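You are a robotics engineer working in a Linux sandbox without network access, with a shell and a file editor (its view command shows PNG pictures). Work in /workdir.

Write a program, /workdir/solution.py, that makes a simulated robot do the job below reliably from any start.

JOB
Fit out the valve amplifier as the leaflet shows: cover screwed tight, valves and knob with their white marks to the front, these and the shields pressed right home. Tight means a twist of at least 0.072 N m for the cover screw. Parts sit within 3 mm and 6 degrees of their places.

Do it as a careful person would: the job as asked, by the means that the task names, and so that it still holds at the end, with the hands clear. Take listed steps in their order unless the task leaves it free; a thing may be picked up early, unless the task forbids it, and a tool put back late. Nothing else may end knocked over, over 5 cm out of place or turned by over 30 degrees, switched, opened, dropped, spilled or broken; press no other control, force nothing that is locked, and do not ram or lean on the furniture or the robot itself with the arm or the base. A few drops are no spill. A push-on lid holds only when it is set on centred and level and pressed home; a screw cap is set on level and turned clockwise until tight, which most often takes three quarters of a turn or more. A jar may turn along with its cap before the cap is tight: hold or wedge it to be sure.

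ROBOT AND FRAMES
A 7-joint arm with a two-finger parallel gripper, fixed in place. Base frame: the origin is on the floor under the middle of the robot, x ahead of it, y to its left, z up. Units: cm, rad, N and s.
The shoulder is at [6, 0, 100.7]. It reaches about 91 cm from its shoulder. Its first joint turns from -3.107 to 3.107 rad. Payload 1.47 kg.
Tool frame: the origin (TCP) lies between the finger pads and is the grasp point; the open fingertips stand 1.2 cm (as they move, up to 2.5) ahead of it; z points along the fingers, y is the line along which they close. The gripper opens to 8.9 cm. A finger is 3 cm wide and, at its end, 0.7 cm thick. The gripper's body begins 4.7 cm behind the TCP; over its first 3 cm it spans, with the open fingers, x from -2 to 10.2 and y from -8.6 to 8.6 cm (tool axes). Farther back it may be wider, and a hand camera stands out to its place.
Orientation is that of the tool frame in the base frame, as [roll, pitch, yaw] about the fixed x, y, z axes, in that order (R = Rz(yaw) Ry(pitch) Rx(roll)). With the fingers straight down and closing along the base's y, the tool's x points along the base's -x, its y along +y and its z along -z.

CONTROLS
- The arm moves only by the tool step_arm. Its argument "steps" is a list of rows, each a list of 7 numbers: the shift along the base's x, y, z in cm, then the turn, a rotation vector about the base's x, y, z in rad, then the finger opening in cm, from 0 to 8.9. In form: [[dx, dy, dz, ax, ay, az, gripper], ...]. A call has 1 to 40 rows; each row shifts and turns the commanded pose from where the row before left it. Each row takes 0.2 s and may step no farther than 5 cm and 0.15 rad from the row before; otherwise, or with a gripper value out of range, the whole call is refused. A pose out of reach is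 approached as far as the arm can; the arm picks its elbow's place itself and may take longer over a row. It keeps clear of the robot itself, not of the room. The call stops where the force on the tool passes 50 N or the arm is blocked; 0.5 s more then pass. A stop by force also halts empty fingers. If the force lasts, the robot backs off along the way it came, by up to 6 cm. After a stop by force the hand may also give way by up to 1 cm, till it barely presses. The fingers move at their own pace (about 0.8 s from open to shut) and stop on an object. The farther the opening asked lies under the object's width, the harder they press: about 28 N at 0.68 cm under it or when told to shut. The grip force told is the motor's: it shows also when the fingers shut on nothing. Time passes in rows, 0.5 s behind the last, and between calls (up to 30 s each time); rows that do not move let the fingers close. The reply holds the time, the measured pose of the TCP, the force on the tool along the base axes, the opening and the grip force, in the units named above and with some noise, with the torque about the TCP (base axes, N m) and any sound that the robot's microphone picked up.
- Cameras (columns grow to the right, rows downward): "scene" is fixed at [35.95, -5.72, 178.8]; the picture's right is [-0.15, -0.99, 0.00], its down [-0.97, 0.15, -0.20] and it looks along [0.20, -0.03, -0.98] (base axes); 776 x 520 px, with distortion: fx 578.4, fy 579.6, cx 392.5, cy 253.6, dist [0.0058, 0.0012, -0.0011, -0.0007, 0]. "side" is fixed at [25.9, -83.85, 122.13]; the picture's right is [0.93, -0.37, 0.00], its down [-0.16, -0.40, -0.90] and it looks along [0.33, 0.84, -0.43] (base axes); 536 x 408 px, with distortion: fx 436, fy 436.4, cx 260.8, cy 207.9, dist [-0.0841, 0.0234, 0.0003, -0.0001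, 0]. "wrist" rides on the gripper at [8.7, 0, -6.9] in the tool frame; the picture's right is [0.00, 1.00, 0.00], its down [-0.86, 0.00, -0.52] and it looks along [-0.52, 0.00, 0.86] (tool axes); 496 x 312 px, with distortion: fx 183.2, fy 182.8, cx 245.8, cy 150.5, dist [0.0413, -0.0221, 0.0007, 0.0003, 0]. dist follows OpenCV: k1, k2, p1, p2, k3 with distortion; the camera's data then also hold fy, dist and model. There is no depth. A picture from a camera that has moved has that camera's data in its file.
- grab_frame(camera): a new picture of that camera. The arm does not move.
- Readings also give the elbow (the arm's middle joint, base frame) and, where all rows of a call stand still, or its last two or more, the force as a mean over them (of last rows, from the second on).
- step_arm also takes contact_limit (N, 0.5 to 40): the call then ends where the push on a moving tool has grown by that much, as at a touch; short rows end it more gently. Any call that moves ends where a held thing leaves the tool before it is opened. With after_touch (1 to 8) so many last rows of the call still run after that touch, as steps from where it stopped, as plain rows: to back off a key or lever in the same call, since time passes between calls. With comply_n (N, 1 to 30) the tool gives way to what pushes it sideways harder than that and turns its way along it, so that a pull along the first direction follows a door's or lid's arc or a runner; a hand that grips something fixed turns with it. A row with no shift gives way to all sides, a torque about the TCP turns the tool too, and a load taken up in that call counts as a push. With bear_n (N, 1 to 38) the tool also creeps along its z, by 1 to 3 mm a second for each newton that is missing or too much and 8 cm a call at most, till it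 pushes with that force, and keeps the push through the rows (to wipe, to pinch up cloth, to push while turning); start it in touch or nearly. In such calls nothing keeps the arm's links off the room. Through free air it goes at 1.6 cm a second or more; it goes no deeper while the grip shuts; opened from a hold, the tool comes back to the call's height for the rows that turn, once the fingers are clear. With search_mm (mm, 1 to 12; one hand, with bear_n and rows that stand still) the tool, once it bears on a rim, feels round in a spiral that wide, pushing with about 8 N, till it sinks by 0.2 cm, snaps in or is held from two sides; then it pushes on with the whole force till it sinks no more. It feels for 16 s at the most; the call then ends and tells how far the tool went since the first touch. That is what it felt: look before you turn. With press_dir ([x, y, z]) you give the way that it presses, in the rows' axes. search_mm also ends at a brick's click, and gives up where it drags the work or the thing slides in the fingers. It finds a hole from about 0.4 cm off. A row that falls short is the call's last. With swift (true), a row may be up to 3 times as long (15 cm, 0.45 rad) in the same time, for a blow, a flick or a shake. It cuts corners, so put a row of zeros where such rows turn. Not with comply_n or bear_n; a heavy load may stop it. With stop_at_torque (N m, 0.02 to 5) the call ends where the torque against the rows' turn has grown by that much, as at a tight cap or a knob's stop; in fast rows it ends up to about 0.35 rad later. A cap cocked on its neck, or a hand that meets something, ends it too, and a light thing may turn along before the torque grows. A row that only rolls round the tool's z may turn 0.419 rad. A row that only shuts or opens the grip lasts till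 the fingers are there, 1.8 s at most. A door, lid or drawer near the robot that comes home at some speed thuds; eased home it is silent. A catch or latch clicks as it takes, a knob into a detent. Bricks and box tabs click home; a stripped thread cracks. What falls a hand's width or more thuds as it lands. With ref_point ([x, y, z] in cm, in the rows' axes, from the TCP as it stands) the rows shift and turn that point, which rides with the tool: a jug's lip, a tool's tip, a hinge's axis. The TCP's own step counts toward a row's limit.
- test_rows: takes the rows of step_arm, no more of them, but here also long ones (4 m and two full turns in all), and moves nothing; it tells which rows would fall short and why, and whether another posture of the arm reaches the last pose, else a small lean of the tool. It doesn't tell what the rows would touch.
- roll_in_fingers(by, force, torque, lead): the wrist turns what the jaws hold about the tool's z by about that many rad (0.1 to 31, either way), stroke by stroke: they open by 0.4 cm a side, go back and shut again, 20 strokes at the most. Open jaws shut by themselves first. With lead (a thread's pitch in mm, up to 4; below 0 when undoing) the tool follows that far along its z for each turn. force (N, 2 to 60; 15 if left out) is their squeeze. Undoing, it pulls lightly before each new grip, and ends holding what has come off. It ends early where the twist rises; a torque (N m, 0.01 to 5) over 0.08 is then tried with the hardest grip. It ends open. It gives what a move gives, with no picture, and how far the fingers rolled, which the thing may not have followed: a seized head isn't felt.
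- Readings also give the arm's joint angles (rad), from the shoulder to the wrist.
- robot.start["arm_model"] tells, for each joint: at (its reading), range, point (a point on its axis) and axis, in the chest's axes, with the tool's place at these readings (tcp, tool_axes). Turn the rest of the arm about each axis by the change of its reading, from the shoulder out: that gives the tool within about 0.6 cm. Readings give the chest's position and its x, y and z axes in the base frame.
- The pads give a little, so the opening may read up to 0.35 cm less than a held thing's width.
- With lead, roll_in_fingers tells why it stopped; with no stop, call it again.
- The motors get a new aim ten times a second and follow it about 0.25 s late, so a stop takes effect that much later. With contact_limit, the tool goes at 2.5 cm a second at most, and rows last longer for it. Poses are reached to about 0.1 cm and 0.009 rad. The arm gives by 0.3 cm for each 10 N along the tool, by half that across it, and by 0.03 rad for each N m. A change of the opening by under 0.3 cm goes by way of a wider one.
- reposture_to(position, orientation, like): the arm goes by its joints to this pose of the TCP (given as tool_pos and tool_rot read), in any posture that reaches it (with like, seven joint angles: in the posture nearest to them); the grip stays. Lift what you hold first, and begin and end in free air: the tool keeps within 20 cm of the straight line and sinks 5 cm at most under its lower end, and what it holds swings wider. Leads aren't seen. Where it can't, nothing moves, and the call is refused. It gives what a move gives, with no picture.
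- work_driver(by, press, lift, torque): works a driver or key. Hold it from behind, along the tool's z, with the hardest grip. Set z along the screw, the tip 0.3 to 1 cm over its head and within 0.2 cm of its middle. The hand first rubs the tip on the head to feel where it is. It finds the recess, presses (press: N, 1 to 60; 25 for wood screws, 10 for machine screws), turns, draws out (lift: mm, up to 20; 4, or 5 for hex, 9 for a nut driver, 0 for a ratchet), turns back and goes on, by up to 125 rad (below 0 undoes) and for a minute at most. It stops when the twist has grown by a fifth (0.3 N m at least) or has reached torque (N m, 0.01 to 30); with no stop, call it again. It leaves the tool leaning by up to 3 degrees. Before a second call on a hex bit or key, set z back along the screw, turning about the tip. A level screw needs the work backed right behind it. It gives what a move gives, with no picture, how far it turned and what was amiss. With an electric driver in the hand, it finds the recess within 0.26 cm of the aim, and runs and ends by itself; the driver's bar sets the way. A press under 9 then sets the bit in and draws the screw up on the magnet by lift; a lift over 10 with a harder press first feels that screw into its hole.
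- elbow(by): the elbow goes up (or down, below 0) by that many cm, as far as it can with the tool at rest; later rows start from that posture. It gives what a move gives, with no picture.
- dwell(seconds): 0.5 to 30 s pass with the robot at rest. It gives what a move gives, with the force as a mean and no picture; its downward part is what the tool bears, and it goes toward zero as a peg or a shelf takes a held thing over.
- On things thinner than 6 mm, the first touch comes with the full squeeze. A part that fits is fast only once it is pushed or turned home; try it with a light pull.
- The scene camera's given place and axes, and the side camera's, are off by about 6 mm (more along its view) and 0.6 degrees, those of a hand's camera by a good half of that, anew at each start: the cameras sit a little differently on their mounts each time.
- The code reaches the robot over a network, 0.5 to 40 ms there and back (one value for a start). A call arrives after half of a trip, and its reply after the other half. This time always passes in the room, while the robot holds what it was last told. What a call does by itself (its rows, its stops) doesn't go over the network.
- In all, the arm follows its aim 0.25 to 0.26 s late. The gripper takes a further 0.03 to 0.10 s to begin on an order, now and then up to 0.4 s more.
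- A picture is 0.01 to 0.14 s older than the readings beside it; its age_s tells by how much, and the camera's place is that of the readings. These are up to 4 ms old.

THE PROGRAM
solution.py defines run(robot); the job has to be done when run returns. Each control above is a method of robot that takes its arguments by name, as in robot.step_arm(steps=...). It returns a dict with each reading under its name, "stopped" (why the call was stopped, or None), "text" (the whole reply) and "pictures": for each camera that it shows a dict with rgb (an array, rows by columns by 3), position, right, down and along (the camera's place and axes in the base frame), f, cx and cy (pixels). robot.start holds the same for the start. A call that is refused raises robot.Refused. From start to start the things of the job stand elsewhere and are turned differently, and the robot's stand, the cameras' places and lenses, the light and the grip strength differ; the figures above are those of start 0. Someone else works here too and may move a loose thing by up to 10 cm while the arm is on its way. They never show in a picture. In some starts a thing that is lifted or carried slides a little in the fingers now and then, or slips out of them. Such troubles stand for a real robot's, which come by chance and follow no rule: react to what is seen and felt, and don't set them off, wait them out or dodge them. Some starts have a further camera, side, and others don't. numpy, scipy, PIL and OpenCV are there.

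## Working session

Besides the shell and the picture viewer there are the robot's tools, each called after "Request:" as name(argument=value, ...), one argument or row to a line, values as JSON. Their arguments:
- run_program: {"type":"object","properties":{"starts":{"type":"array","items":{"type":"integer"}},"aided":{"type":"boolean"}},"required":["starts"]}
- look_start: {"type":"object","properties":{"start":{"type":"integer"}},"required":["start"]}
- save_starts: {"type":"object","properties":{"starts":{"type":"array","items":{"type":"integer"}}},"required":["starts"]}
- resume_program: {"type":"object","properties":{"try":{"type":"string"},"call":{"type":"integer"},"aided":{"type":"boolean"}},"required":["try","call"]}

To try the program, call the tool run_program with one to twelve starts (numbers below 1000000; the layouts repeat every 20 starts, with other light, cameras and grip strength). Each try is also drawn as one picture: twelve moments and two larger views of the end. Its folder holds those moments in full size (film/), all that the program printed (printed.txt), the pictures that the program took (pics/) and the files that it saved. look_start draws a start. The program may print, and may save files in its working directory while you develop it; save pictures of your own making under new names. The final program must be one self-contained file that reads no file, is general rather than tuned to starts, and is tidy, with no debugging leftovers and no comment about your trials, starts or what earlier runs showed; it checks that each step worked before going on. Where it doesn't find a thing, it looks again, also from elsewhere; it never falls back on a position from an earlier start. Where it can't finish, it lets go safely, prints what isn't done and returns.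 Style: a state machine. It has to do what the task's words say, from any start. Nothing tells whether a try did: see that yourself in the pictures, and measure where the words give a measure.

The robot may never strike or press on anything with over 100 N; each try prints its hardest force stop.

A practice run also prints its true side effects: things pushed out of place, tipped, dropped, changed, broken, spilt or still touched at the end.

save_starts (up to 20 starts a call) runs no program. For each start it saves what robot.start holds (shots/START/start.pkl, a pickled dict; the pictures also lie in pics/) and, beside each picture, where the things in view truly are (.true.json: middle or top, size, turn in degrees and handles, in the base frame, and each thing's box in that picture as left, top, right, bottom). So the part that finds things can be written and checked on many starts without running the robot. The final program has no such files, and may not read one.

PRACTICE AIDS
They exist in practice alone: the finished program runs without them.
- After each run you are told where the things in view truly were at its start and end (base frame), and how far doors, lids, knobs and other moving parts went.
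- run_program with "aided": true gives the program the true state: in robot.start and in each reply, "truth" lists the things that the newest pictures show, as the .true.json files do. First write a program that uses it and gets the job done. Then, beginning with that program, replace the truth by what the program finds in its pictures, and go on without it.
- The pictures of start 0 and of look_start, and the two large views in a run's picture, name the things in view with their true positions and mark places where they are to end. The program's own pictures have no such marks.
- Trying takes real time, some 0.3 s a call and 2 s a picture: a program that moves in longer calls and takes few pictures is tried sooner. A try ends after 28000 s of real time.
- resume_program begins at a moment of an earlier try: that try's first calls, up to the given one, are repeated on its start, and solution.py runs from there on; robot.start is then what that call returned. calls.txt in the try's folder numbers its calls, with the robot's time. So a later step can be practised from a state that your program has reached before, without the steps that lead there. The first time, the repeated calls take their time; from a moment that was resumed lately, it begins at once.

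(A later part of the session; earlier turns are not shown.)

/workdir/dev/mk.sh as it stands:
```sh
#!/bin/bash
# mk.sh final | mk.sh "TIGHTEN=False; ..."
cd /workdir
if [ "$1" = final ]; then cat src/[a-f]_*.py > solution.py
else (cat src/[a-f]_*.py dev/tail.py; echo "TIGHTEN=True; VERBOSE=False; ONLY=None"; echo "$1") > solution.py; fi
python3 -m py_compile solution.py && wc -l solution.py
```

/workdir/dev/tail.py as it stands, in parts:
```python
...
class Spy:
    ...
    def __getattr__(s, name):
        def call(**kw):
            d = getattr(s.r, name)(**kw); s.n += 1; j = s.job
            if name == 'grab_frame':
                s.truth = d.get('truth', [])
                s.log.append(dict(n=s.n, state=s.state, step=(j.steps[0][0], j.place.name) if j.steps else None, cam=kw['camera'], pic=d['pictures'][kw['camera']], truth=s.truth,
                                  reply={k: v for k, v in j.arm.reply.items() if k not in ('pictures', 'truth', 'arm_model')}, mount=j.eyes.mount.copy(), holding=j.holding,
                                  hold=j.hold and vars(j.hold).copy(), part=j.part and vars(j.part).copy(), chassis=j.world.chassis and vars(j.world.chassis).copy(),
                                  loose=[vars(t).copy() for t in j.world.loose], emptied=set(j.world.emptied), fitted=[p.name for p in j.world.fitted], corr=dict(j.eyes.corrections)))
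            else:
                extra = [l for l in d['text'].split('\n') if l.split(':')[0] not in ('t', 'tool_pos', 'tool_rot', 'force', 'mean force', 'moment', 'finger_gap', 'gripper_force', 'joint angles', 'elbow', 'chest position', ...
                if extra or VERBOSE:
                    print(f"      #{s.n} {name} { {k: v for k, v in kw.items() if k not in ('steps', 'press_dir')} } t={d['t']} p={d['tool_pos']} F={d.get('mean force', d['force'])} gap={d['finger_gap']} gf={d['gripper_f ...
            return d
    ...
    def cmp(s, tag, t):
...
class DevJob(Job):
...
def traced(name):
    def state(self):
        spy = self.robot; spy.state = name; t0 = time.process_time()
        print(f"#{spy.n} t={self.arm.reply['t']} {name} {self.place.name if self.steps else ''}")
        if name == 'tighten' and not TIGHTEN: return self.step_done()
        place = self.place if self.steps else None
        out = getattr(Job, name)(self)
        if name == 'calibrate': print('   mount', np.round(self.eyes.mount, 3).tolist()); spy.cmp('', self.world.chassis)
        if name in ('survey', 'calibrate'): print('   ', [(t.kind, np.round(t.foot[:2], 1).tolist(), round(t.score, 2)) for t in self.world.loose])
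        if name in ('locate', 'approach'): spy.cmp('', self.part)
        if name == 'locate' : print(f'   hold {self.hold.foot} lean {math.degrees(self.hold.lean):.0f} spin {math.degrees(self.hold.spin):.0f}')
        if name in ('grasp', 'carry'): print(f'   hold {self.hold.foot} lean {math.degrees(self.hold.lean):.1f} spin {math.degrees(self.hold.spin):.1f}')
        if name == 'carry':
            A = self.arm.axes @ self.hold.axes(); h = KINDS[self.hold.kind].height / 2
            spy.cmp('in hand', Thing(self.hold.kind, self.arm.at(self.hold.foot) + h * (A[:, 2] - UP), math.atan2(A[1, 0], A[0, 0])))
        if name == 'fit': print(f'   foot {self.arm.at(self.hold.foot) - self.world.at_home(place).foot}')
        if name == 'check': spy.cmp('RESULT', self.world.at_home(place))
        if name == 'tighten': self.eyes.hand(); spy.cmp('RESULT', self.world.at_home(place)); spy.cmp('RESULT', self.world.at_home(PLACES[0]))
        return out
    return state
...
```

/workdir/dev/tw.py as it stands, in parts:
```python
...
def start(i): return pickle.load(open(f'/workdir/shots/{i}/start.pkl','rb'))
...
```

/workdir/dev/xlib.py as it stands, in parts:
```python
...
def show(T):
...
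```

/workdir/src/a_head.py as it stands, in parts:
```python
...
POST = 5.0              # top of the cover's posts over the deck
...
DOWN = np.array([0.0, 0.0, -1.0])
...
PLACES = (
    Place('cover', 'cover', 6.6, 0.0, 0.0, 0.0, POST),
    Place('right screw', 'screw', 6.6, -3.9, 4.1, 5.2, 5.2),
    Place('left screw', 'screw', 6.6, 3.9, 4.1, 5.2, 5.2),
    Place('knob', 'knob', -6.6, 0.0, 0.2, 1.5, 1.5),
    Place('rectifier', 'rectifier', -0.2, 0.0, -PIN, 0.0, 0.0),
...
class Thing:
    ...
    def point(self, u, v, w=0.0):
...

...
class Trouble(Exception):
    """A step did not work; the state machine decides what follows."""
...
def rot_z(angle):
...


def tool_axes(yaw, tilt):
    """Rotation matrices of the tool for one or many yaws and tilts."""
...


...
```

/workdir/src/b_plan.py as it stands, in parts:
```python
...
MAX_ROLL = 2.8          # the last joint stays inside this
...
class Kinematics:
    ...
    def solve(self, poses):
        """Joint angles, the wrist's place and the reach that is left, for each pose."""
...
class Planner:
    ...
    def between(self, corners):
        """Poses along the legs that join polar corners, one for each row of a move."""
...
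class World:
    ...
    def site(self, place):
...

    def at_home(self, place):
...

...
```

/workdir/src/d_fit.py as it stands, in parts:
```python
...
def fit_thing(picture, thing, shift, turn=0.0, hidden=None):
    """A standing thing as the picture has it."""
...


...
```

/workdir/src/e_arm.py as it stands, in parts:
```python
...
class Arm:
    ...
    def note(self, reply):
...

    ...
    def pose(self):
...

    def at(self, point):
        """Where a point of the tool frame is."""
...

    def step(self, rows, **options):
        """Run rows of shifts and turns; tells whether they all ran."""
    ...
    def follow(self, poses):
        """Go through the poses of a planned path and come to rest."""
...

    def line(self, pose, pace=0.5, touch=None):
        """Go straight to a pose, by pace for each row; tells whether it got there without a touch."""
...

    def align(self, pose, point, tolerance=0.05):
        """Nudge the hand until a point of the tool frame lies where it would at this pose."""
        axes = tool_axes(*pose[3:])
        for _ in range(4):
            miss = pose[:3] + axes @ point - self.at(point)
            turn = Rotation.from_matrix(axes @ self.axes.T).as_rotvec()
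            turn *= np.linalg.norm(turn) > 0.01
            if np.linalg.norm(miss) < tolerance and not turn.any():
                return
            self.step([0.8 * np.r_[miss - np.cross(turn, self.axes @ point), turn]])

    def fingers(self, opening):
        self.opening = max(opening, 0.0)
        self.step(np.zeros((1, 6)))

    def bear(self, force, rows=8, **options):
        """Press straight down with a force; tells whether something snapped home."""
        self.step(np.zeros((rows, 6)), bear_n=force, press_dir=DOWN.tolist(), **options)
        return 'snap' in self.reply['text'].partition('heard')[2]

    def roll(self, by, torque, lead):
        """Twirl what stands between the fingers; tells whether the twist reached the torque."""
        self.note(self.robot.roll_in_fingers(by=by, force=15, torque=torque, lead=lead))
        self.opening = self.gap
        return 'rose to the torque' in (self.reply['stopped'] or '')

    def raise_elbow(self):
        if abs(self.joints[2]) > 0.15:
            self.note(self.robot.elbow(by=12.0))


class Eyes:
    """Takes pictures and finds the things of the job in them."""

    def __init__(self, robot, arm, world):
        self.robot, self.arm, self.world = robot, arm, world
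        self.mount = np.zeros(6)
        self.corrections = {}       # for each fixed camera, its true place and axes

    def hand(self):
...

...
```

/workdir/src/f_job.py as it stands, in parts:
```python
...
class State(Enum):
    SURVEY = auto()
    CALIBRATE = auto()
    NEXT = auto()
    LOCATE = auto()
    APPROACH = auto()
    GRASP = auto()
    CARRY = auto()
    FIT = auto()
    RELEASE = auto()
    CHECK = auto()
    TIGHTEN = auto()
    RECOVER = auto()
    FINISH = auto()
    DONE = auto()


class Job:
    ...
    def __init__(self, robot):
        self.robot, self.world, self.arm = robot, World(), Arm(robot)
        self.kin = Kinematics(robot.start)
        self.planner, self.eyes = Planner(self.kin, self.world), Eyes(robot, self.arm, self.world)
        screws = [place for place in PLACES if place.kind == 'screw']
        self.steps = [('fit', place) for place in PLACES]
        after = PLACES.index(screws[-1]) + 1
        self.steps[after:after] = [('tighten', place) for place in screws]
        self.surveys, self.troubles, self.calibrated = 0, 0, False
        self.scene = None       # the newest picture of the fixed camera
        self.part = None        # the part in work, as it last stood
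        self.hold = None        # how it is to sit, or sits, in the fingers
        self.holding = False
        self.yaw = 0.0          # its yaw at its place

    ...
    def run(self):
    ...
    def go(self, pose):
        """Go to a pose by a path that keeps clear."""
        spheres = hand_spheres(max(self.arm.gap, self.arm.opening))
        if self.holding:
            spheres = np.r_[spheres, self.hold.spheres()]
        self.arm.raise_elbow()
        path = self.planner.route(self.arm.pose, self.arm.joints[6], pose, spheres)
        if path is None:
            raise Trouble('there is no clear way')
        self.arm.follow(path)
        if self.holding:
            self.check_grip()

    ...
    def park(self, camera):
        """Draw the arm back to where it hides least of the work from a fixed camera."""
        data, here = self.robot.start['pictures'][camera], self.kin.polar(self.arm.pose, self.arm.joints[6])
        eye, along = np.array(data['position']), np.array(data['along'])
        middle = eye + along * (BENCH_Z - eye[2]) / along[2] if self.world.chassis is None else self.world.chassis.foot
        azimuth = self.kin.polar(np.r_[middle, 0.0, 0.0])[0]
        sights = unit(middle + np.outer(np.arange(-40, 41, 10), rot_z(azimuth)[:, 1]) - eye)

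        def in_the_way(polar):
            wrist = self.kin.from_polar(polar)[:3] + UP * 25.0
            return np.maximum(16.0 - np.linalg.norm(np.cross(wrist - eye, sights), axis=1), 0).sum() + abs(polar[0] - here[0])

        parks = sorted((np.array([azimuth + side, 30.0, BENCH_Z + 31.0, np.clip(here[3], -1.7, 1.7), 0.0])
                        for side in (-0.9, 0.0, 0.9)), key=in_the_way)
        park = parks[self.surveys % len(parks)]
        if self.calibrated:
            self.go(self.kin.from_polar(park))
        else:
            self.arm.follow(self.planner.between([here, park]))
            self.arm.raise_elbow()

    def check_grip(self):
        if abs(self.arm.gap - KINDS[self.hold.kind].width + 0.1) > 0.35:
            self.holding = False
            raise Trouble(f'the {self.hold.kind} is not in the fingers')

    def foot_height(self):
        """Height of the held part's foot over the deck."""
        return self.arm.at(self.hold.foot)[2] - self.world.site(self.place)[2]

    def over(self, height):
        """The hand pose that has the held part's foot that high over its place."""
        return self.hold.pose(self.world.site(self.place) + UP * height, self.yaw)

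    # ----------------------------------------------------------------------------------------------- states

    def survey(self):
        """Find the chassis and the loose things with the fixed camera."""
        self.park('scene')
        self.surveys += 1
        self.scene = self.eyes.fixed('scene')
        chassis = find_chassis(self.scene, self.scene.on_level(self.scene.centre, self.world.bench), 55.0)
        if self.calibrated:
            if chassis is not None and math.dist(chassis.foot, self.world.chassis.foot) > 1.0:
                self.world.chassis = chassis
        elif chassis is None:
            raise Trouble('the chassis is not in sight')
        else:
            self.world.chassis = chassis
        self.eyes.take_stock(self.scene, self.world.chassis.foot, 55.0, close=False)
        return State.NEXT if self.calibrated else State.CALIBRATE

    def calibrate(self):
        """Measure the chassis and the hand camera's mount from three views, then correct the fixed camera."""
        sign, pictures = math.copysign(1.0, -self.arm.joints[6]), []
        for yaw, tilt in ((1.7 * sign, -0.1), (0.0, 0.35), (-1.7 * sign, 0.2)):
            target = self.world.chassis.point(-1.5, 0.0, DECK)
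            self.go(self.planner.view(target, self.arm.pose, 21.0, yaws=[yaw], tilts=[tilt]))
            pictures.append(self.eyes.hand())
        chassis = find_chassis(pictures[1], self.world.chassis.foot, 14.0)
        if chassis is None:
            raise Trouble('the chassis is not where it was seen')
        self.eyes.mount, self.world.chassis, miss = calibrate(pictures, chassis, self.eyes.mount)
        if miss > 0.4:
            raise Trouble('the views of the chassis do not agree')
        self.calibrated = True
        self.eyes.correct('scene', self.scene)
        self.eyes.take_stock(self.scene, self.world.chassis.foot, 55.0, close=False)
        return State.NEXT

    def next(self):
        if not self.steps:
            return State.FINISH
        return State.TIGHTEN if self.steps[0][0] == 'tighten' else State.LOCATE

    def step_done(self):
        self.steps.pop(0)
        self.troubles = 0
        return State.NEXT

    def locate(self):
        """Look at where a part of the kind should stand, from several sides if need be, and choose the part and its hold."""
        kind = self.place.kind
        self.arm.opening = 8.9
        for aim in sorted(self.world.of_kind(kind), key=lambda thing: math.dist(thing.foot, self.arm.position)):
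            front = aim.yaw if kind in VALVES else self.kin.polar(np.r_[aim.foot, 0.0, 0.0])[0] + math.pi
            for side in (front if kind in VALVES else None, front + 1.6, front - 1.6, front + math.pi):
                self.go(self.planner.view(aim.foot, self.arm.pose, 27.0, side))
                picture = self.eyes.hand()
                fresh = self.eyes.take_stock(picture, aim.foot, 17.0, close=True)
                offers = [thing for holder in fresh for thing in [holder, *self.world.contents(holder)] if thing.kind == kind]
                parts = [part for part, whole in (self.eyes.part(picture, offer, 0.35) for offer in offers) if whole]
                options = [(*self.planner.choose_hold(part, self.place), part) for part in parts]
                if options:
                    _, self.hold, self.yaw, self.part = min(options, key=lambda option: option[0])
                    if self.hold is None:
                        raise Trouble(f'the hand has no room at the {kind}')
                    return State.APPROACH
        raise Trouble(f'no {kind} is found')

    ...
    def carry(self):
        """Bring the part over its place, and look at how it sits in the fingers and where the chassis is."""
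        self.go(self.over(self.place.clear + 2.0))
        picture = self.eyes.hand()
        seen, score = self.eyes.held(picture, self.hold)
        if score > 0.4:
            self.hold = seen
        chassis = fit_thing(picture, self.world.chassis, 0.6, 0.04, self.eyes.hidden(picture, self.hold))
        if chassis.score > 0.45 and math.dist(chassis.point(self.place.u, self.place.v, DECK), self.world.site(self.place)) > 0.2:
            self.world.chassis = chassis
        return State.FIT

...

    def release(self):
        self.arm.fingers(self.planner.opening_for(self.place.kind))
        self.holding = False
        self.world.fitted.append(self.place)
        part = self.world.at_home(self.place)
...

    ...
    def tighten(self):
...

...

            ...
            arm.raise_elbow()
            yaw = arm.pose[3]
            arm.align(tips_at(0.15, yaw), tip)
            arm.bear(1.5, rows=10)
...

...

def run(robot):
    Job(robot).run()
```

```bash
cd /workdir; cp -r src /tmp/src_bak_1; python3 - <<'EOF'
import re
p='src/e_arm.py'; s=open(p).read()
old=s[s.index("    def align(self"):s.index("    def fingers(self")]
new='''    def align(self, pose, point, tolerance=0.05):
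        """Nudge the hand until a point of the tool frame lies where it would at this pose.

        The joints move in small jumps, so the tolerance is eased from try to try."""
        axes = tool_axes(*pose[3:])
        for attempt in range(12):
            miss = pose[:3] + axes @ point - self.at(point)
            turn = Rotation.from_matrix(axes @ self.axes.T).as_rotvec()
            turn *= np.linalg.norm(turn) > 0.007 + 0.001 * attempt
            if np.linalg.norm(miss * [1, 1, 0.4]) < tolerance + 0.004 * attempt and not turn.any():
                return
            self.step([(0.6 if attempt else 0.9) * np.r_[miss - np.cross(turn, self.axes @ point), turn]])

'''
s=s.replace(old,new)
old=s[s.index("    def bear(self"):s.index("    def roll(self")]
new='''    def bear(self, force, rows=8, slide=(0.0, 0.0), **options):
        """Press straight down with a force, sliding sideways at first; tells whether something snapped home."""
        steps = np.zeros((rows, 6))
        steps[:3, :2] = np.divide(slide, 3)
        self.step(steps, bear_n=force, press_dir=DOWN.tolist(), **options)
        return 'snap' in self.reply['text'].partition('heard')[2]

'''
s=s.replace(old,new)
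old=s[s.index("    def raise_elbow(self"):s.index("class Eyes")]
new='''    def reposture(self, joints):
        """Take the posture nearest to these joint angles, with the tool where it is."""
        self.note(self.robot.reposture_to(position=self.position.tolist(), like=joints.tolist(),
                                          orientation=Rotation.from_matrix(self.axes).as_euler('xyz').tolist()))


'''
s=s.replace(old,new)
open(p,'w').write(s)

p='src/f_job.py'; s=open(p).read()
s=s.replace("    FIT = auto()\n","    SET_DOWN = auto()\n    FEEL_IN = auto()\n    PRESS_HOME = auto()\n")
s=s.replace("        self.arm.raise_elbow()\n        path =","        path =")
s=s.replace("""            self.arm.follow(self.planner.between([here, park]))
            self.arm.raise_elbow()
""","""            self.arm.follow(self.planner.between([here, park]))
        self.raise_elbow()

    def raise_elbow(self):
        \"\"\"In free air, bring an elbow that has drifted aside back to where the planner takes it to be.\"\"\"
        joints = self.kin.solve(self.arm.pose[None])[0][0]
        if 0.15 < np.abs(joints - self.arm.joints)[3:].max() < 1.5 and abs(joints[6]) < MAX_ROLL + 0.2:
            self.arm.reposture(joints)
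""")
s=s.replace("""        self.arm.opening = 8.9
        for aim""","""        self.arm.opening = 8.9
        self.raise_elbow()
        for aim""")
old=s[s.index("    def over(self"):s.index("    # ----------------------------------------------------------------------------------------------- states")]
new='''    def foot_offset(self):
        """How far the held part's foot is off its place, along x and y."""
        return (self.arm.at(self.hold.foot) - self.world.site(self.place))[:2]

    def over(self, height, offset=(0.0, 0.0)):
        """The hand pose that has the held part's foot that high over its place."""
        return self.hold.pose(self.world.site(self.place) + np.r_[offset, height], self.yaw)

    def lower(self):
        """Lower the held part along its place's axis until it touches."""
        arm, place = self.arm, self.place
        if arm.line(self.over(place.clear + 0.6), touch=3.0):
            arm.align(self.over(place.clear + 0.6), self.hold.foot, 0.08)
            if place.clear > place.meet and arm.line(self.over(place.meet + 0.5), pace=0.35, touch=3.0):
                arm.align(self.over(place.meet + 0.4), self.hold.foot, 0.08)
        arm.line(self.over(place.home - 0.6), pace=0.12, touch=3.0)

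    def cover_offset(self, picture, place):
        """How far the cover's hole is off the post at a screw's place; None if the cover does not show."""
        cover = fit_thing(picture, self.world.at_home(PLACES[0]), 0.6, 0.1)
        return (cover.point(place.v, 0.0) - self.world.site(place))[:2] if cover.score > 0.5 else None

'''
s=s.replace(old,new)
old=s[s.index("            self.world.chassis = chassis\n        return State.FIT"):s.index("    def release(self")]
new='''            self.world.chassis = chassis
        self.picture = picture
        return {'cover': State.SET_DOWN, 'screw': State.FEEL_IN}.get(self.place.kind, State.PRESS_HOME)

    def set_down(self):
        """Lower the cover to the deck, and centre it on its posts from just above."""
        self.lower()
        rest = self.foot_height()
        if abs(rest) > 0.4:
            raise Trouble('the cover does not come down on the deck')
        self.arm.align(self.over(rest + 0.1), self.hold.foot, 0.025)
        self.check_grip()
        return State.RELEASE

    def feel_in(self):
        """Peck with the screw until it is in the cover's hole, then slide it over the post until it drops in."""
        arm, place = self.arm, self.place
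        hole = self.cover_offset(self.picture, place)
        if hole is None:
            raise Trouble('the cover does not show')
        spots = np.array(list(itertools.product(np.arange(-0.8, 0.81, 0.02), repeat=2)))
        first = hole * max(1 - 0.06 / max(np.linalg.norm(hole), 1e-6), 0)
        doubts = [((spots - middle) ** 2).sum(1) / 0.012 for middle in (first, np.zeros(2))]
        arm.line(self.over(place.clear + 0.5, first), touch=3.0)
        for _ in range(16):
            if self.foot_height() > POST + 0.1:
                aim = spots[np.argmin(doubts[0])]
                arm.align(self.over(place.meet + 0.25, aim), self.hold.foot, 0.05)
                arm.line(self.over(place.home - 0.2, aim), pace=0.1, touch=2.5)
            else:
                arm.bear(2.5, rows=7, slide=spots[np.argmin(doubts[1])] - self.foot_offset())
            height, offset = self.foot_height(), self.foot_offset()
            if height < POST - 0.15:
                break
            in_cover = int(height < POST + 0.1)
            doubts[in_cover] += 2.0 * (np.linalg.norm(spots - offset, axis=1) < (0.15, 0.1)[in_cover])
        if self.foot_height() > place.home + 0.15:
            arm.bear(3.0, rows=10)
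        self.check_grip()
        if not -0.25 < self.foot_height() - place.home < 0.4 or np.linalg.norm(self.foot_offset()) > 0.4:
            raise Trouble(f'the {place.name} does not drop into its post')
        return State.RELEASE

    def press_home(self):
        """Press the part on until it snaps home."""
        self.lower()
        home = any(self.arm.bear(force, search_mm=3) for force in (20.0, 24.0, 28.0))
        self.arm.bear(1.0, rows=6)
        self.check_grip()
        if not home:
            raise Trouble(f'the {self.place.name} does not go home')
        return State.RELEASE

'''
s=s.replace(old,new)
s=s.replace("""        self.scene = None       # the newest picture of the fixed camera
""","""        self.scene = None       # the newest picture of the fixed camera
        self.picture = None     # the newest picture of the part over its place
""")
s=s.replace("            arm.raise_elbow()\n            yaw = arm.pose[3]\n","            yaw = arm.pose[3]\n")
s=s.replace("""        picture = self.eyes.hand()
        return self.step_done()
""","""        picture = self.eyes.hand()
        print('   holes', [self.cover_offset(picture, place) for place in PLACES[1:3]])
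        return self.step_done()
""")
open(p,'w').write(s)

p='dev/tail.py'; s=open(p).read()
s=s.replace("if name == 'fit': print","if name in ('set_down', 'feel_in', 'press_home'): print")
s=s.replace("""        if name == 'check': spy.cmp('RESULT', self.world.at_home(place))
""","""        if name == 'check': spy.cmp('RESULT', self.world.at_home(place))
        if name == 'check' and place.kind == 'screw': spy.cmp('RESULT', self.world.at_home(PLACES[0]))
""")
s=s.replace("""                if extra or VERBOSE:
""","""                if s.state == 'feel_in' and ('contact_limit' in kw or 'bear_n' in kw):
                    print('      foot', np.array(d['tool_pos']) + Rotation.from_euler('xyz', d['tool_rot']).apply(j.hold.foot) - j.world.site(j.place), 'bear' if 'bear_n' in kw else 'peck', d.get('mean force', d['force']))
                elif extra or VERBOSE:
""")
open(p,'w').write(s)
EOF
dev/mk.sh "TIGHTEN=False; ONLY=('cover','screw'); VERBOSE=False"
```

```text
1562 solution.py
```

Request:
run_program(
  starts=[1,2,5,6],
  aided=true,
)

```text
start 1: the program ran to its end; ended at 143 s after 77 calls; force stops 0; side effects: none; picture: runs/024_start1/film.png
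truly, at the start (base frame, cm): amplifier chassis middle [43.8, 2.0, 78.5], turned -90.0 degrees; transformer cover middle [45.4, -25.3, 75.6], turned -81.0 degrees; cover screw middle [55.7, -26.3, 75.6], turned -175.0 degrees; cover screw middle [56.1, -29.9, 75.6], turned -175.0 degrees; volume knob middle [55.1, -17.1, 73.9], turned -27.0 degrees; rectifier valve middle [50.3, 23.2, 79.5], turned -147.0 degrees; driver valve middle [38.5, 30.7, 78.6], turned 153.0 degrees; driver valve middle [42.3, 23.4, 78.6], turned -132.0 degrees; power valve middle [46.5, 30.5, 80.4], turned 138.0 degrees; power valve middle [54.5, 30.2, 80.4], turned -167.0 degrees; valve shield middle [35.5, -17.4, 77.1], turned 31.0 degrees; valve shield middle [37.1, -24.8, 77.1], turned 152.0 degrees; valve rack middle [46.4, 26.9, 74.3], turned -92.0 degrees; cross screwdriver middle [61.3, 9.8, 74.5], turned -86.0 degrees
truly, at the end (base frame, cm): amplifier chassis middle [43.8, 2.0, 78.5], turned -90.0 degrees; transformer cover middle [50.4, 2.0, 81.4], turned -89.0 degrees; cover screw middle [50.4, -1.9, 83.9], turned -130.0 degrees; cover screw middle [50.4, 5.9, 83.9], turned -137.0 degrees; volume knob middle [55.1, -17.1, 73.9], turned -27.0 degrees; rectifier valve middle [50.3, 23.2, 79.5], turned -147.0 degrees; driver valve middle [38.5, 30.7, 78.6], turned 153.0 degrees; driver valve middle [42.3, 23.4, 78.6], turned -132.0 degrees; power valve middle [46.5, 30.5, 80.4], turned 138.0 degrees; power valve middle [54.5, 30.2, 80.4], turned -167.0 degrees; valve shield middle [35.5, -17.4, 77.1], turned 31.0 degrees; valve shield middle [37.1, -24.8, 77.1], turned 152.0 degrees; valve rack middle [46.4, 26.9, 74.3], turned -92.0 degrees; woofer screw middle [42.3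, 43.1, 75.6], turned 180.0 degrees; cross screwdriver middle [35.0, 46.0, 74.5], turned -90.0 degrees; woofer screw middle [42.3, 46.7, 75.6], turned -180.0 degrees
truly, parts that move: way bar (green end pushed in: it drives in; red: o slides from -5 (shut) to 5 (open) mm: 5 at the start, 5 to 5 on the way, 5 at the end; electric cross screwdriver shaft turns from 0 (shut) to 360 (open) degrees: -0 at the start, -0 to -0 on the way, -0 at the end
8 check cover
   holes [array([ 0.01, -0.03]), array([-0.02, -0.03])]
   RESULT cover [50.37  1.99 78.77] s=0.00 err [-0.03 -0.01 -0.03] yaw 0.3 tilt 0
#34 t=74.8 next right screw
#34 t=74.8 locate right screw
    screw [ 55.69 -26.22  74.57] s=0.61 err [-0.01  0.08 -0.03] yaw 88.6 tilt 0
   hold [0. 0. 4.] lean 0 spin -40
#36 t=77.4 approach right screw
    screw [ 55.64 -26.24  74.57] s=0.71 err [-0.06  0.06 -0.03] yaw 88.6 tilt 0
#38 t=84.2 grasp right screw
   hold [ 0.01 -0.    3.97] lean 0.0 spin -40.0
#43 t=90.9 carry right screw
   hold [ 0.01 -0.    3.97] lean 0.0 spin -40.0
   in hand screw [50.3  -1.88 86.04] s=0.00 err [-0.1  -0.08  0.04] yaw 88.2 tilt 3
#45 t=94.7 feel_in right screw
      foot [-0.03 -0.09  5.72] peck [-0.5, 0.1, -0.4]
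      foot [-0.07 -0.03  4.67] peck [-1.0, -1.0, 0.1]
      foot [-0.09  0.03  4.11] bear [-3.09, -0.89, 1.61]
   foot [-0.09  0.03  0.01]
#49 t=102.1 release right screw
#51 t=104.6 check right screw
   holes [array([0.03, 0.04]), array([-0.03,  0.04])]
   RESULT screw [50.39 -1.91 82.87] s=0.00 err [-0.01 -0.01 -0.03] yaw 130.3 tilt 0
   RESULT cover [50.37  1.99 78.77] s=0.00 err [-0.03 -0.01 -0.03] yaw -0.7 tilt 0
#52 t=104.6 next left screw
#52 t=104.6 locate left screw
    screw [ 56.01 -29.87  74.57] s=0.69 err [-0.09 -0.07 -0.03] yaw 90.6 tilt 0
   hold [0. 0. 4.] lean 0 spin -60
#54 t=107.3 approach left screw
    screw [ 56.14 -29.89  74.57] s=0.66 err [ 0.04 -0.09 -0.03] yaw 90.6 tilt 0
#56 t=111.2 grasp left screw
   hold [-0.03  0.    4.01] lean 0.0 spin -60.0
#61 t=117.9 carry left screw
   hold [-0.03  0.    4.01] lean 0.0 spin -60.0
   in hand screw [50.45  5.82 86.01] s=0.00 err [0.05 0.02 0.01] yaw 91.0 tilt 0
#63 t=122.5 feel_in left screw
      foot [-0.04 -0.02  5.61] peck [0.4, -0.3, 0.2]
      foot [-0.1  -0.01  5.  ] peck [-0.3, -0.3, 0.5]
      foot [-0.04 -0.01  4.99] bear [-0.66, 0.0, 2.72]
      foot [0.08 0.05 4.51] bear [0.42, -0.09, -0.21]
      foot [0.14 0.06 4.1 ] bear [-0.65, -0.2, 2.01]
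   foot [ 0.14  0.06 -0.  ]
#71 t=134.6 release left screw
#73 t=136.7 check left screw
   holes [array([ 0.08, -0.04]), array([-0.1 , -0.05])]
   RESULT screw [50.35  5.89 82.87] s=0.00 err [-0.05 -0.01 -0.03] yaw 137.3 tilt 0
   RESULT cover [50.37  1.99 78.77] s=0.00 err [-0.03 -0.01 -0.03] yaw -0.7 tilt 0
#74 t=136.7 next right screw
#74 t=136.7 tighten right screw
#74 t=136.7 next left screw
#74 t=136.7 tighten left screw
#74 t=136.7 next 
#74 t=136.7 finish 
The amplifier is fitted out.

start 2: the program ran to its end; ended at 135 s after 78 calls; force stops 0; side effects: none; picture: runs/024_start2/film.png
truly, at the start (base frame, cm): amplifier chassis middle [63.8, 7.0, 78.5], turned -90.0 degrees; transformer cover middle [65.7, -20.1, 75.6], turned -88.0 degrees; cover screw middle [74.9, -19.0, 75.6], turned -180.0 degrees; cover screw middle [74.9, -22.6, 75.6], turned -180.0 degrees; volume knob middle [82.0, -7.8, 73.9], turned -10.0 degrees; rectifier valve middle [67.1, 27.9, 79.5], turned -137.0 degrees; driver valve middle [54.2, 33.4, 78.6], turned 163.0 degrees; driver valve middle [59.1, 26.9, 78.6], turned -122.0 degrees; power valve middle [62.1, 34.5, 80.4], turned 148.0 degrees; power valve middle [70.0, 35.6, 80.4], turned -157.0 degrees; valve shield middle [56.0, -14.8, 77.1], turned 48.0 degrees; valve shield middle [54.3, -25.4, 77.1], turned -154.0 degrees; electric cross screwdriver middle [83.5, -17.8, 88.9], turned -86.0 degrees
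truly, at the end (base frame, cm): amplifier chassis middle [63.8, 7.0, 78.5], turned -90.0 degrees; transformer cover middle [70.4, 6.9, 81.4], turned -91.0 degrees; cover screw middle [70.4, 10.9, 83.9], turned -124.0 degrees; cover screw middle [70.4, 3.1, 83.9], turned -159.0 degrees; volume knob middle [82.0, -7.8, 73.9], turned -10.0 degrees; rectifier valve middle [67.1, 27.9, 79.5], turned -137.0 degrees; driver valve middle [54.2, 33.4, 78.6], turned 163.0 degrees; driver valve middle [59.1, 26.9, 78.6], turned -122.0 degrees; power valve middle [62.1, 34.5, 80.4], turned 148.0 degrees; power valve middle [70.0, 35.6, 80.4], turned -157.0 degrees; valve shield middle [56.0, -14.8, 77.1], turned 48.0 degrees; valve shield middle [54.3, -25.4, 77.1], turned -154.0 degrees
truly, parts that move: way bar (green end pushed in: it drives in; red: o slides from -5 (shut) to 5 (open) mm: 5 at the start, 5 to 5 on the way, 5 at the end; electric cross screwdriver shaft turns from 0 (shut) to 360 (open) degrees: -0 at the start, -0 to -0 on the way, -0 at the end
e commanded pose now lies on the ro']
   foot [-0.01  0.04  0.21]
#34 t=65.5 release cover
#36 t=67.7 check cover
   holes [array([-0.12,  0.04]), array([0.07, 0.03])]
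   RESULT cover [70.45  6.77 78.73] s=0.00 err [-0.05 -0.13 -0.07] yaw -0.2 tilt 0
#37 t=67.7 next right screw
#37 t=67.7 locate right screw
    screw [ 74.67 -22.86  74.53] s=0.61 err [-0.23 -0.26 -0.07] yaw 89.5 tilt 0
   hold [-0.88  0.    3.99] lean 7 spin -70
#39 t=70.0 approach right screw
    screw [ 74.83 -22.58  74.53] s=0.80 err [-0.07  0.02 -0.07] yaw 89.5 tilt 0
#41 t=77.2 grasp right screw
   hold [-0.9  0.   4. ] lean 7.0 spin -70.0
#45 t=83.2 carry right screw
   hold [-0.9  0.   4. ] lean 7.0 spin -70.0
   in hand screw [70.23  2.8  86.19] s=0.00 err [-0.07 -0.   -0.11] yaw 89.2 tilt 1
#47 t=86.7 feel_in right screw
      foot [ 0.2  -0.01  5.5 ] peck [0.4, -0.8, -0.8]
      foot [-0.04  0.22  4.08] peck [-0.7, 0.5, 0.2]
   foot [-0.04  0.22 -0.02]
#53 t=94.7 release right screw
#55 t=96.8 check right screw
   holes [array([0.01, 0.12]), array([0.15, 0.12])]
   RESULT screw [70.37  2.87 82.83] s=0.00 err [-0.03 -0.23 -0.07] yaw 157.8 tilt 0
   RESULT cover [70.45  6.77 78.73] s=0.00 err [-0.05 -0.13 -0.07] yaw -0.2 tilt 0
#56 t=96.8 next left screw
#56 t=96.8 locate left screw
    screw [ 74.9  -19.04  74.53] s=0.71 err [-0.   -0.04 -0.07] yaw 89.4 tilt 0
   hold [-0.88  0.    3.99] lean 7 spin -50
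#59 t=100.3 approach left screw
    screw [ 74.84 -18.92  74.53] s=0.79 err [-0.06  0.08 -0.07] yaw 89.4 tilt 0
#61 t=105.0 grasp left screw
   hold [-0.94 -0.    4.  ] lean 7.0 spin -50.0
#65 t=110.9 carry left screw
   hold [-0.94 -0.    4.  ] lean 7.0 spin -50.0
   in hand screw [70.37 10.64 85.88] s=0.00 err [-0.13 -0.06 -0.12] yaw 89.1 tilt 2
#67 t=115.0 feel_in left screw
      foot [0.05 0.03 5.75] peck [-0.2, -0.1, -0.3]
      foot [ 0.04 -0.08  4.86] peck [-1.1, 0.0, 0.4]
      foot [-0.    0.04  4.35] bear [-1.47, -0.48, 0.29]
      foot [-0.02  0.02  3.99] bear [-3.48, -0.76, 2.31]
   foot [-0.02  0.02 -0.11]
#72 t=124.2 release left screw
#74 t=126.7 check left screw
   holes [array([-0.04, -0.07]), array([ 0.06, -0.08])]
   RESULT screw [70.42 10.85 82.83] s=0.00 err [ 0.02 -0.05 -0.07] yaw 122.7 tilt 0
   RESULT cover [70.33  6.95 78.73] s=0.00 err [-0.07  0.05 -0.07] yaw -0.3 tilt 0
#75 t=126.7 next right screw
#75 t=126.7 tighten right screw
#75 t=126.7 next left screw
#75 t=126.7 tighten left screw
#75 t=126.7 next 
#75 t=126.7 finish 
The amplifier is fitted out.

start 5: the program ran to its end; ended at 156 s after 89 calls; force stops 0; side effects: none; picture: runs/024_start5/film.png
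truly, at the start (base frame, cm): amplifier chassis middle [53.8, -3.0, 78.5], turned -90.0 degrees; transformer cover middle [53.1, -28.0, 75.6], turned -96.0 degrees; cover screw middle [64.7, -29.8, 75.6], turned 171.0 degrees; cover screw middle [64.1, -33.4, 75.6], turned 171.0 degrees; volume knob middle [73.3, -17.8, 73.9], turned 21.0 degrees; rectifier valve middle [63.1, 19.9, 79.5], turned -144.0 degrees; driver valve middle [51.0, 26.8, 78.6], turned 156.0 degrees; driver valve middle [55.1, 19.7, 78.6], turned -129.0 degrees; power valve middle [59.0, 27.0, 80.4], turned 141.0 degrees; power valve middle [67.0, 27.1, 80.4], turned -164.0 degrees; valve shield middle [44.0, -24.0, 77.1], turned 176.0 degrees; valve shield middle [45.4, -31.5, 77.1], turned -159.0 degrees; electric cross screwdriver middle [62.7, 43.5, 88.9], turned -90.0 degrees; woofer screw middle [52.3, 38.1, 75.6], turned 180.0 degrees; way bar (green end pushed in: it drives in; red: o middle [62.2, 43.5, 83.8], slid to 0.5 (shut -0.5, open 0.5); woofer screw middle [52.3, 41.7, 75.6], turned -180.0 degrees
truly, at the end (base frame, cm): amplifier chassis middle [53.8, -3.0, 78.5], turned -90.0 degrees; transformer cover middle [60.4, -3.0, 81.4], turned 90.0 degrees; cover screw middle [60.4, 0.9, 83.9], turned -154.0 degrees; cover screw middle [60.4, -6.9, 83.9], turned 91.0 degrees; volume knob middle [73.3, -17.8, 73.9], turned 21.0 degrees; rectifier valve middle [63.1, 19.9, 79.5], turned -144.0 degrees; driver valve middle [51.0, 26.8, 78.6], turned 156.0 degrees; driver valve middle [55.1, 19.7, 78.6], turned -129.0 degrees; power valve middle [59.0, 27.0, 80.4], turned 141.0 degrees; power valve middle [67.0, 27.1, 80.4], turned -164.0 degrees; valve shield middle [44.0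, -24.0, 77.1], turned 176.0 degrees; valve shield middle [45.4, -31.5, 77.1], turned -159.0 degrees; cross screwdriver middle [45.0, 41.0, 74.5], turned -90.0 degrees; woofer screw middle [52.3, 38.1, 75.6], turned 180.0 degrees; woofer screw middle [52.3, 41.7, 75.6], turned -180.0 degrees; valve rack middle [59.0, 23.4, 74.3], turned -89.0 degrees
truly, parts that move: way bar (green end pushed in: it drives in; red: o slides from -5 (shut) to 5 (open) mm: 5 at the start, 5 to 5 on the way, 5 at the end; electric cross screwdriver shaft turns from 0 (shut) to 360 (open) degrees: -0 at the start, -0 to -0 on the way, -0 at the end
 t=70.3 next right screw
#27 t=70.3 locate right screw
    screw [ 64.17 -33.38  74.68] s=0.72 err [0.07 0.02 0.08] yaw 89.5 tilt 0
   hold [0. 0. 4.] lean 0 spin -180
#30 t=75.2 approach right screw
    screw [ 64.09 -33.45  74.68] s=0.68 err [-0.01 -0.05  0.08] yaw 89.5 tilt 0
#32 t=83.8 grasp right screw
   hold [ 0.04 -0.    4.02] lean 0.0 spin -180.0
#38 t=91.1 carry right screw
   hold [ 0.04 -0.    4.02] lean 0.0 spin -180.0
   in hand screw [60.27 -6.94 86.13] s=0.00 err [-0.03  0.06  0.03] yaw 89.2 tilt 1
#40 t=95.4 feel_in right screw
      foot [ 0.14 -0.05  5.75] peck [0.2, -0.2, -0.4]
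      foot [-0.01  0.01  4.08] peck [0.4, -0.4, -0.2]
   foot [-0.01  0.01 -0.02]
#45 t=103.3 release right screw
#47 t=105.1 check right screw
   holes [array([ 0.  , -0.05]), array([-0.04, -0.05])]
   RESULT screw [60.37 -6.9  82.98] s=0.00 err [-0.03 -0.    0.08] yaw -91.2 tilt 0
   RESULT cover [60.38 -3.   78.88] s=0.00 err [-0.02 -0.    0.08] yaw -0.2 tilt 0
#48 t=105.1 next left screw
#48 t=105.1 locate left screw
    screw [ 64.63 -29.79  74.68] s=0.74 err [-0.07  0.01  0.08] yaw 89.7 tilt 0
   hold [0. 0. 4.] lean 0 spin -70
#50 t=107.6 approach left screw
    screw [ 64.55 -29.75  74.68] s=0.76 err [-0.15  0.05  0.08] yaw 89.7 tilt 0
#52 t=109.6 grasp left screw
   hold [-0.04  0.    4.06] lean 0.0 spin -70.0
#57 t=116.2 carry left screw
   hold [-0.04  0.    4.06] lean 0.0 spin -70.0
   in hand screw [60.39  1.08 85.97] s=0.00 err [-0.21  0.08  0.07] yaw 89.1 tilt 3
#59 t=120.8 feel_in left screw
      foot [ 0.04 -0.14  5.81] peck [0.5, -0.5, -0.7]
      foot [-0.05 -0.    5.21] peck [0.6, 0.0, 0.9]
      foot [ 0.1  -0.08  5.2 ] peck [0.1, -0.2, 0.5]
      foot [0.11 0.04 5.21] peck [0.6, 0.4, 1.0]
      foot [-0.04  0.03  5.21] peck [0.4, 0.8, 0.1]
      foot [ 0.05 -0.17  5.2 ] peck [-0.1, 0.2, 0.3]
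      foot [-0.15 -0.05  4.92] peck [0.0, 0.5, 0.2]
      foot [ 0.06 -0.01  4.85] bear [-1.7, 0.41, 2.16]
      foot [-0.06 -0.02  4.2 ] bear [-0.66, 0.65, 0.26]
   foot [-0.06 -0.02  0.1 ]
#83 t=146.4 release left screw
#85 t=148.3 check left screw
   holes [array([-0.06, -0.05]), array([-0.01, -0.05])]
   RESULT screw [60.39  0.9  82.98] s=0.00 err [-0.01 -0.    0.08] yaw 153.8 tilt 0
   RESULT cover [60.38 -3.   78.88] s=0.00 err [-0.02 -0.    0.08] yaw -0.2 tilt 0
#86 t=148.3 next right screw
#86 t=148.3 tighten right screw
#86 t=148.3 next left screw
#86 t=148.3 tighten left screw
#86 t=148.3 next 
#86 t=148.3 finish 
The amplifier is fitted out.

start 6: the program ran to its end; ended at 146 s after 87 calls; force stops 0; side effects: none; picture: runs/024_start6/film.png
truly, at the start (base frame, cm): amplifier chassis middle [43.8, -13.0, 78.5], turned -90.0 degrees; transformer cover middle [45.8, -41.2, 75.6], turned -89.0 degrees; cover screw middle [58.2, -42.0, 75.6], turned -163.0 degrees; cover screw middle [59.2, -45.4, 75.6], turned -163.0 degrees; volume knob middle [48.2, -31.8, 73.9], turned -14.0 degrees; rectifier valve middle [55.8, 9.2, 79.5], turned -146.0 degrees; driver valve middle [44.0, 16.7, 78.6], turned 154.0 degrees; driver valve middle [47.8, 9.4, 78.6], turned -131.0 degrees; power valve middle [51.9, 16.5, 80.4], turned 139.0 degrees; power valve middle [59.9, 16.2, 80.4], turned -166.0 degrees; valve shield middle [37.6, -32.9, 77.1], turned -167.0 degrees; valve shield middle [35.2, -44.7, 77.1], turned 155.0 degrees; electric cross screwdriver middle [52.7, 33.5, 88.9], turned -90.0 degrees; way bar (green end pushed in: it drives in; red: o middle [52.2, 33.5, 83.8], slid to 0.5 (shut -0.5, open 0.5); woofer screw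 middle [42.3, 28.1, 75.6], turned 180.0 degrees; valve rack middle [51.9, 12.9, 74.3], turned -91.0 degrees
truly, at the end (base frame, cm): amplifier chassis middle [43.8, -13.0, 78.5], turned -90.0 degrees; transformer cover middle [50.4, -13.0, 81.4], turned -90.0 degrees; cover screw middle [50.4, -16.9, 83.9], turned -105.0 degrees; cover screw middle [50.4, -9.1, 83.9], turned -14.0 degrees; volume knob middle [48.2, -31.8, 73.9], turned -14.0 degrees; rectifier valve middle [55.8, 9.2, 79.5], turned -146.0 degrees; driver valve middle [44.0, 16.7, 78.6], turned 154.0 degrees; driver valve middle [47.8, 9.4, 78.6], turned -131.0 degrees; power valve middle [51.9, 16.5, 80.4], turned 139.0 degrees; power valve middle [59.9, 16.2, 80.4], turned -166.0 degrees; valve shield middle [37.6, -32.9, 77.1], turned -167.0 degrees; valve shield middle [35.2, -44.7, 77.1], turned 155.0 degrees; electric cross screwdriver middle [52.7, 33.5, 88.9], turned -90.0 degrees; woofer screw middle [42.3, 28.1, 75.6], turned 180.0 degrees; way bar (green end pushed in: it drives in; red: o middle [52.2, 33.5, 83.8], slid to 0.5 (shut -0.5, open 0.5); woofer screw middle [42.3, 31.7, 75.6], turned 180.0 degrees
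truly, parts that move: way bar (green end pushed in: it drives in; red: o slides from -5 (shut) to 5 (open) mm: 5 at the start, 5 to 5 on the way, 5 at the end; electric cross screwdriver shaft turns from 0 (shut) to 360 (open) degrees: -0 at the start, -0 to -0 on the way, -0 at the end
[-0.01  0.08  0.14]
#36 t=68.0 release cover
#38 t=70.5 check cover
   holes [array([0.04, 0.12]), array([0.08, 0.12])]
   RESULT cover [ 50.4  -13.02  78.78] s=0.00 err [ 0.   -0.12 -0.02] yaw -0.1 tilt 0
#39 t=70.5 next right screw
#39 t=70.5 locate right screw
    screw [ 58.22 -41.97  74.58] s=0.67 err [ 0.02  0.03 -0.02] yaw 90.5 tilt 0
   hold [0. 0. 4.] lean 0 spin 0
#41 t=74.5 approach right screw
    screw [ 58.12 -41.85  74.58] s=0.71 err [-0.08  0.15 -0.02] yaw 90.5 tilt 0
#43 t=78.7 grasp right screw
   hold [0.03 0.   3.9 ] lean 0.0 spin 0.0
#48 t=85.4 carry right screw
   hold [0.03 0.   3.9 ] lean 0.0 spin 0.0
   in hand screw [ 50.48 -16.75  85.89] s=0.00 err [-0.12  0.05 -0.01] yaw 90.0 tilt 2
#50 t=90.3 feel_in right screw
      foot [ 0.04 -0.07  5.73] peck [1.5, 0.8, 0.2]
      foot [-0.16  0.03  5.21] peck [0.4, -0.8, -0.5]
      foot [-0.04  0.05  4.85] peck [-0.3, 0.2, 0.9]
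      foot [-0.   -0.02  4.46] bear [-2.12, 1.82, 1.38]
      foot [-0.04  0.01  4.06] bear [-2.96, 2.16, 1.98]
   foot [-0.04  0.01 -0.04]
#61 t=104.3 release right screw
#63 t=106.7 check right screw
   holes [array([-0.03,  0.07]), array([-0.01,  0.07])]
   RESULT screw [ 50.4  -16.92  82.88] s=0.00 err [-0.   -0.02 -0.02] yaw 104.9 tilt 0
   RESULT cover [ 50.4  -13.02  78.78] s=0.00 err [ 0.   -0.02 -0.02] yaw -0.1 tilt 0
#64 t=106.7 next left screw
#64 t=106.7 locate left screw
    screw [ 59.21 -45.41  74.58] s=0.81 err [ 0.01 -0.01 -0.02] yaw 89.4 tilt 0
   hold [0.88 0.   3.99] lean -7 spin 90
#66 t=110.5 approach left screw
    screw [ 59.23 -45.37  74.58] s=0.71 err [ 0.03  0.03 -0.02] yaw 89.4 tilt 0
#68 t=116.5 grasp left screw
   hold [0.95 0.   3.97] lean -7.0 spin 90.0
#74 t=123.8 carry left screw
   hold [0.95 0.   3.97] lean -7.0 spin 90.0
   in hand screw [50.54 -9.17 86.12] s=0.00 err [0.04 0.03 0.02] yaw 89.2 tilt 0
#76 t=130.4 feel_in left screw
      foot [-0.07  0.01  5.6 ] peck [0.1, -0.3, -0.3]
      foot [-0.01 -0.01  4.08] peck [0.5, -1.5, -1.1]
   foot [-0.01 -0.01 -0.02]
#81 t=137.5 release left screw
#83 t=139.4 check left screw
   holes [array([-0.05,  0.09]), array([-0.02,  0.09])]
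   RESULT screw [50.41 -9.12 82.88] s=0.00 err [ 0.01 -0.02 -0.02] yaw 13.9 tilt 0
   RESULT cover [ 50.4  -13.02  78.78] s=0.00 err [ 0.   -0.02 -0.02] yaw -0.1 tilt 0
#84 t=139.4 next right screw
#84 t=139.4 tighten right screw
#84 t=139.4 next left screw
#84 t=139.4 tighten left screw
#84 t=139.4 next 
#84 t=139.4 finish 
The amplifier is fitted out.
```

```bash
cd /workdir; python3 - <<'EOF'
p='src/f_job.py'; s=open(p).read()
s=s.replace("self.world.site(self.place)) > 0.2:","self.world.site(self.place)) > 0.45:")
s=s.replace("""        doubts = [((spots - middle) ** 2).sum(1) / 0.012 for middle in (first, np.zeros(2))]
""","""        spread = rot_z(arm.pose[3])[:2, :2] / (0.16, 0.11)      # the screw leans most easily along the pads
        doubts = [(((spots - middle) @ spread) ** 2).sum(1) for middle in (first, np.zeros(2))]
""")
s=s.replace("for _ in range(16):","for _ in range(20):")
open(p,'w').write(s)
p='dev/tail.py'; s=open(p).read()
old=s[s.index("def run(robot):"):]
new='''def run(robot):
    import sys
    out = sys.stdout; sys.stdout = open('trace.txt', 'w')
    spy = Spy(robot); spy.job = job = DevJob(spy)
    job.steps = [s for s in job.steps if ONLY is None or s[1].kind in ONLY]
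    try: job.run()
    except Exception: traceback.print_exc(file=sys.stdout)
    sys.stdout.close(); sys.stdout = out
    lines = open('trace.txt').read().splitlines()
    for l in [l for l in lines if l and l[0] not in ' #'][-8:]: print(l[:130])
    pickle.dump(dict(log=spy.log, start={k: v for k, v in robot.start.items()}), open('log.pkl', 'wb'))
'''
s=s.replace(old,new)
s=s.replace("""                elif extra or VERBOSE:
                    print(f"      #{s.n} {name} { {k: v for k, v in kw.items() if k not in ('steps', 'press_dir')} }""","""                elif extra or VERBOSE:
                    print(f"      #{s.n} {name} { {k: v for k, v in kw.items() if k not in ('steps', 'press_dir', 'like', 'position', 'orientation')} }""")
s=s.replace("[e[:110] for e in extra]","[e[:75] for e in extra]")
open(p,'w').write(s)
EOF
dev/mk.sh "TIGHTEN=True; VERBOSE=False"
```

```text
1568 solution.py
```

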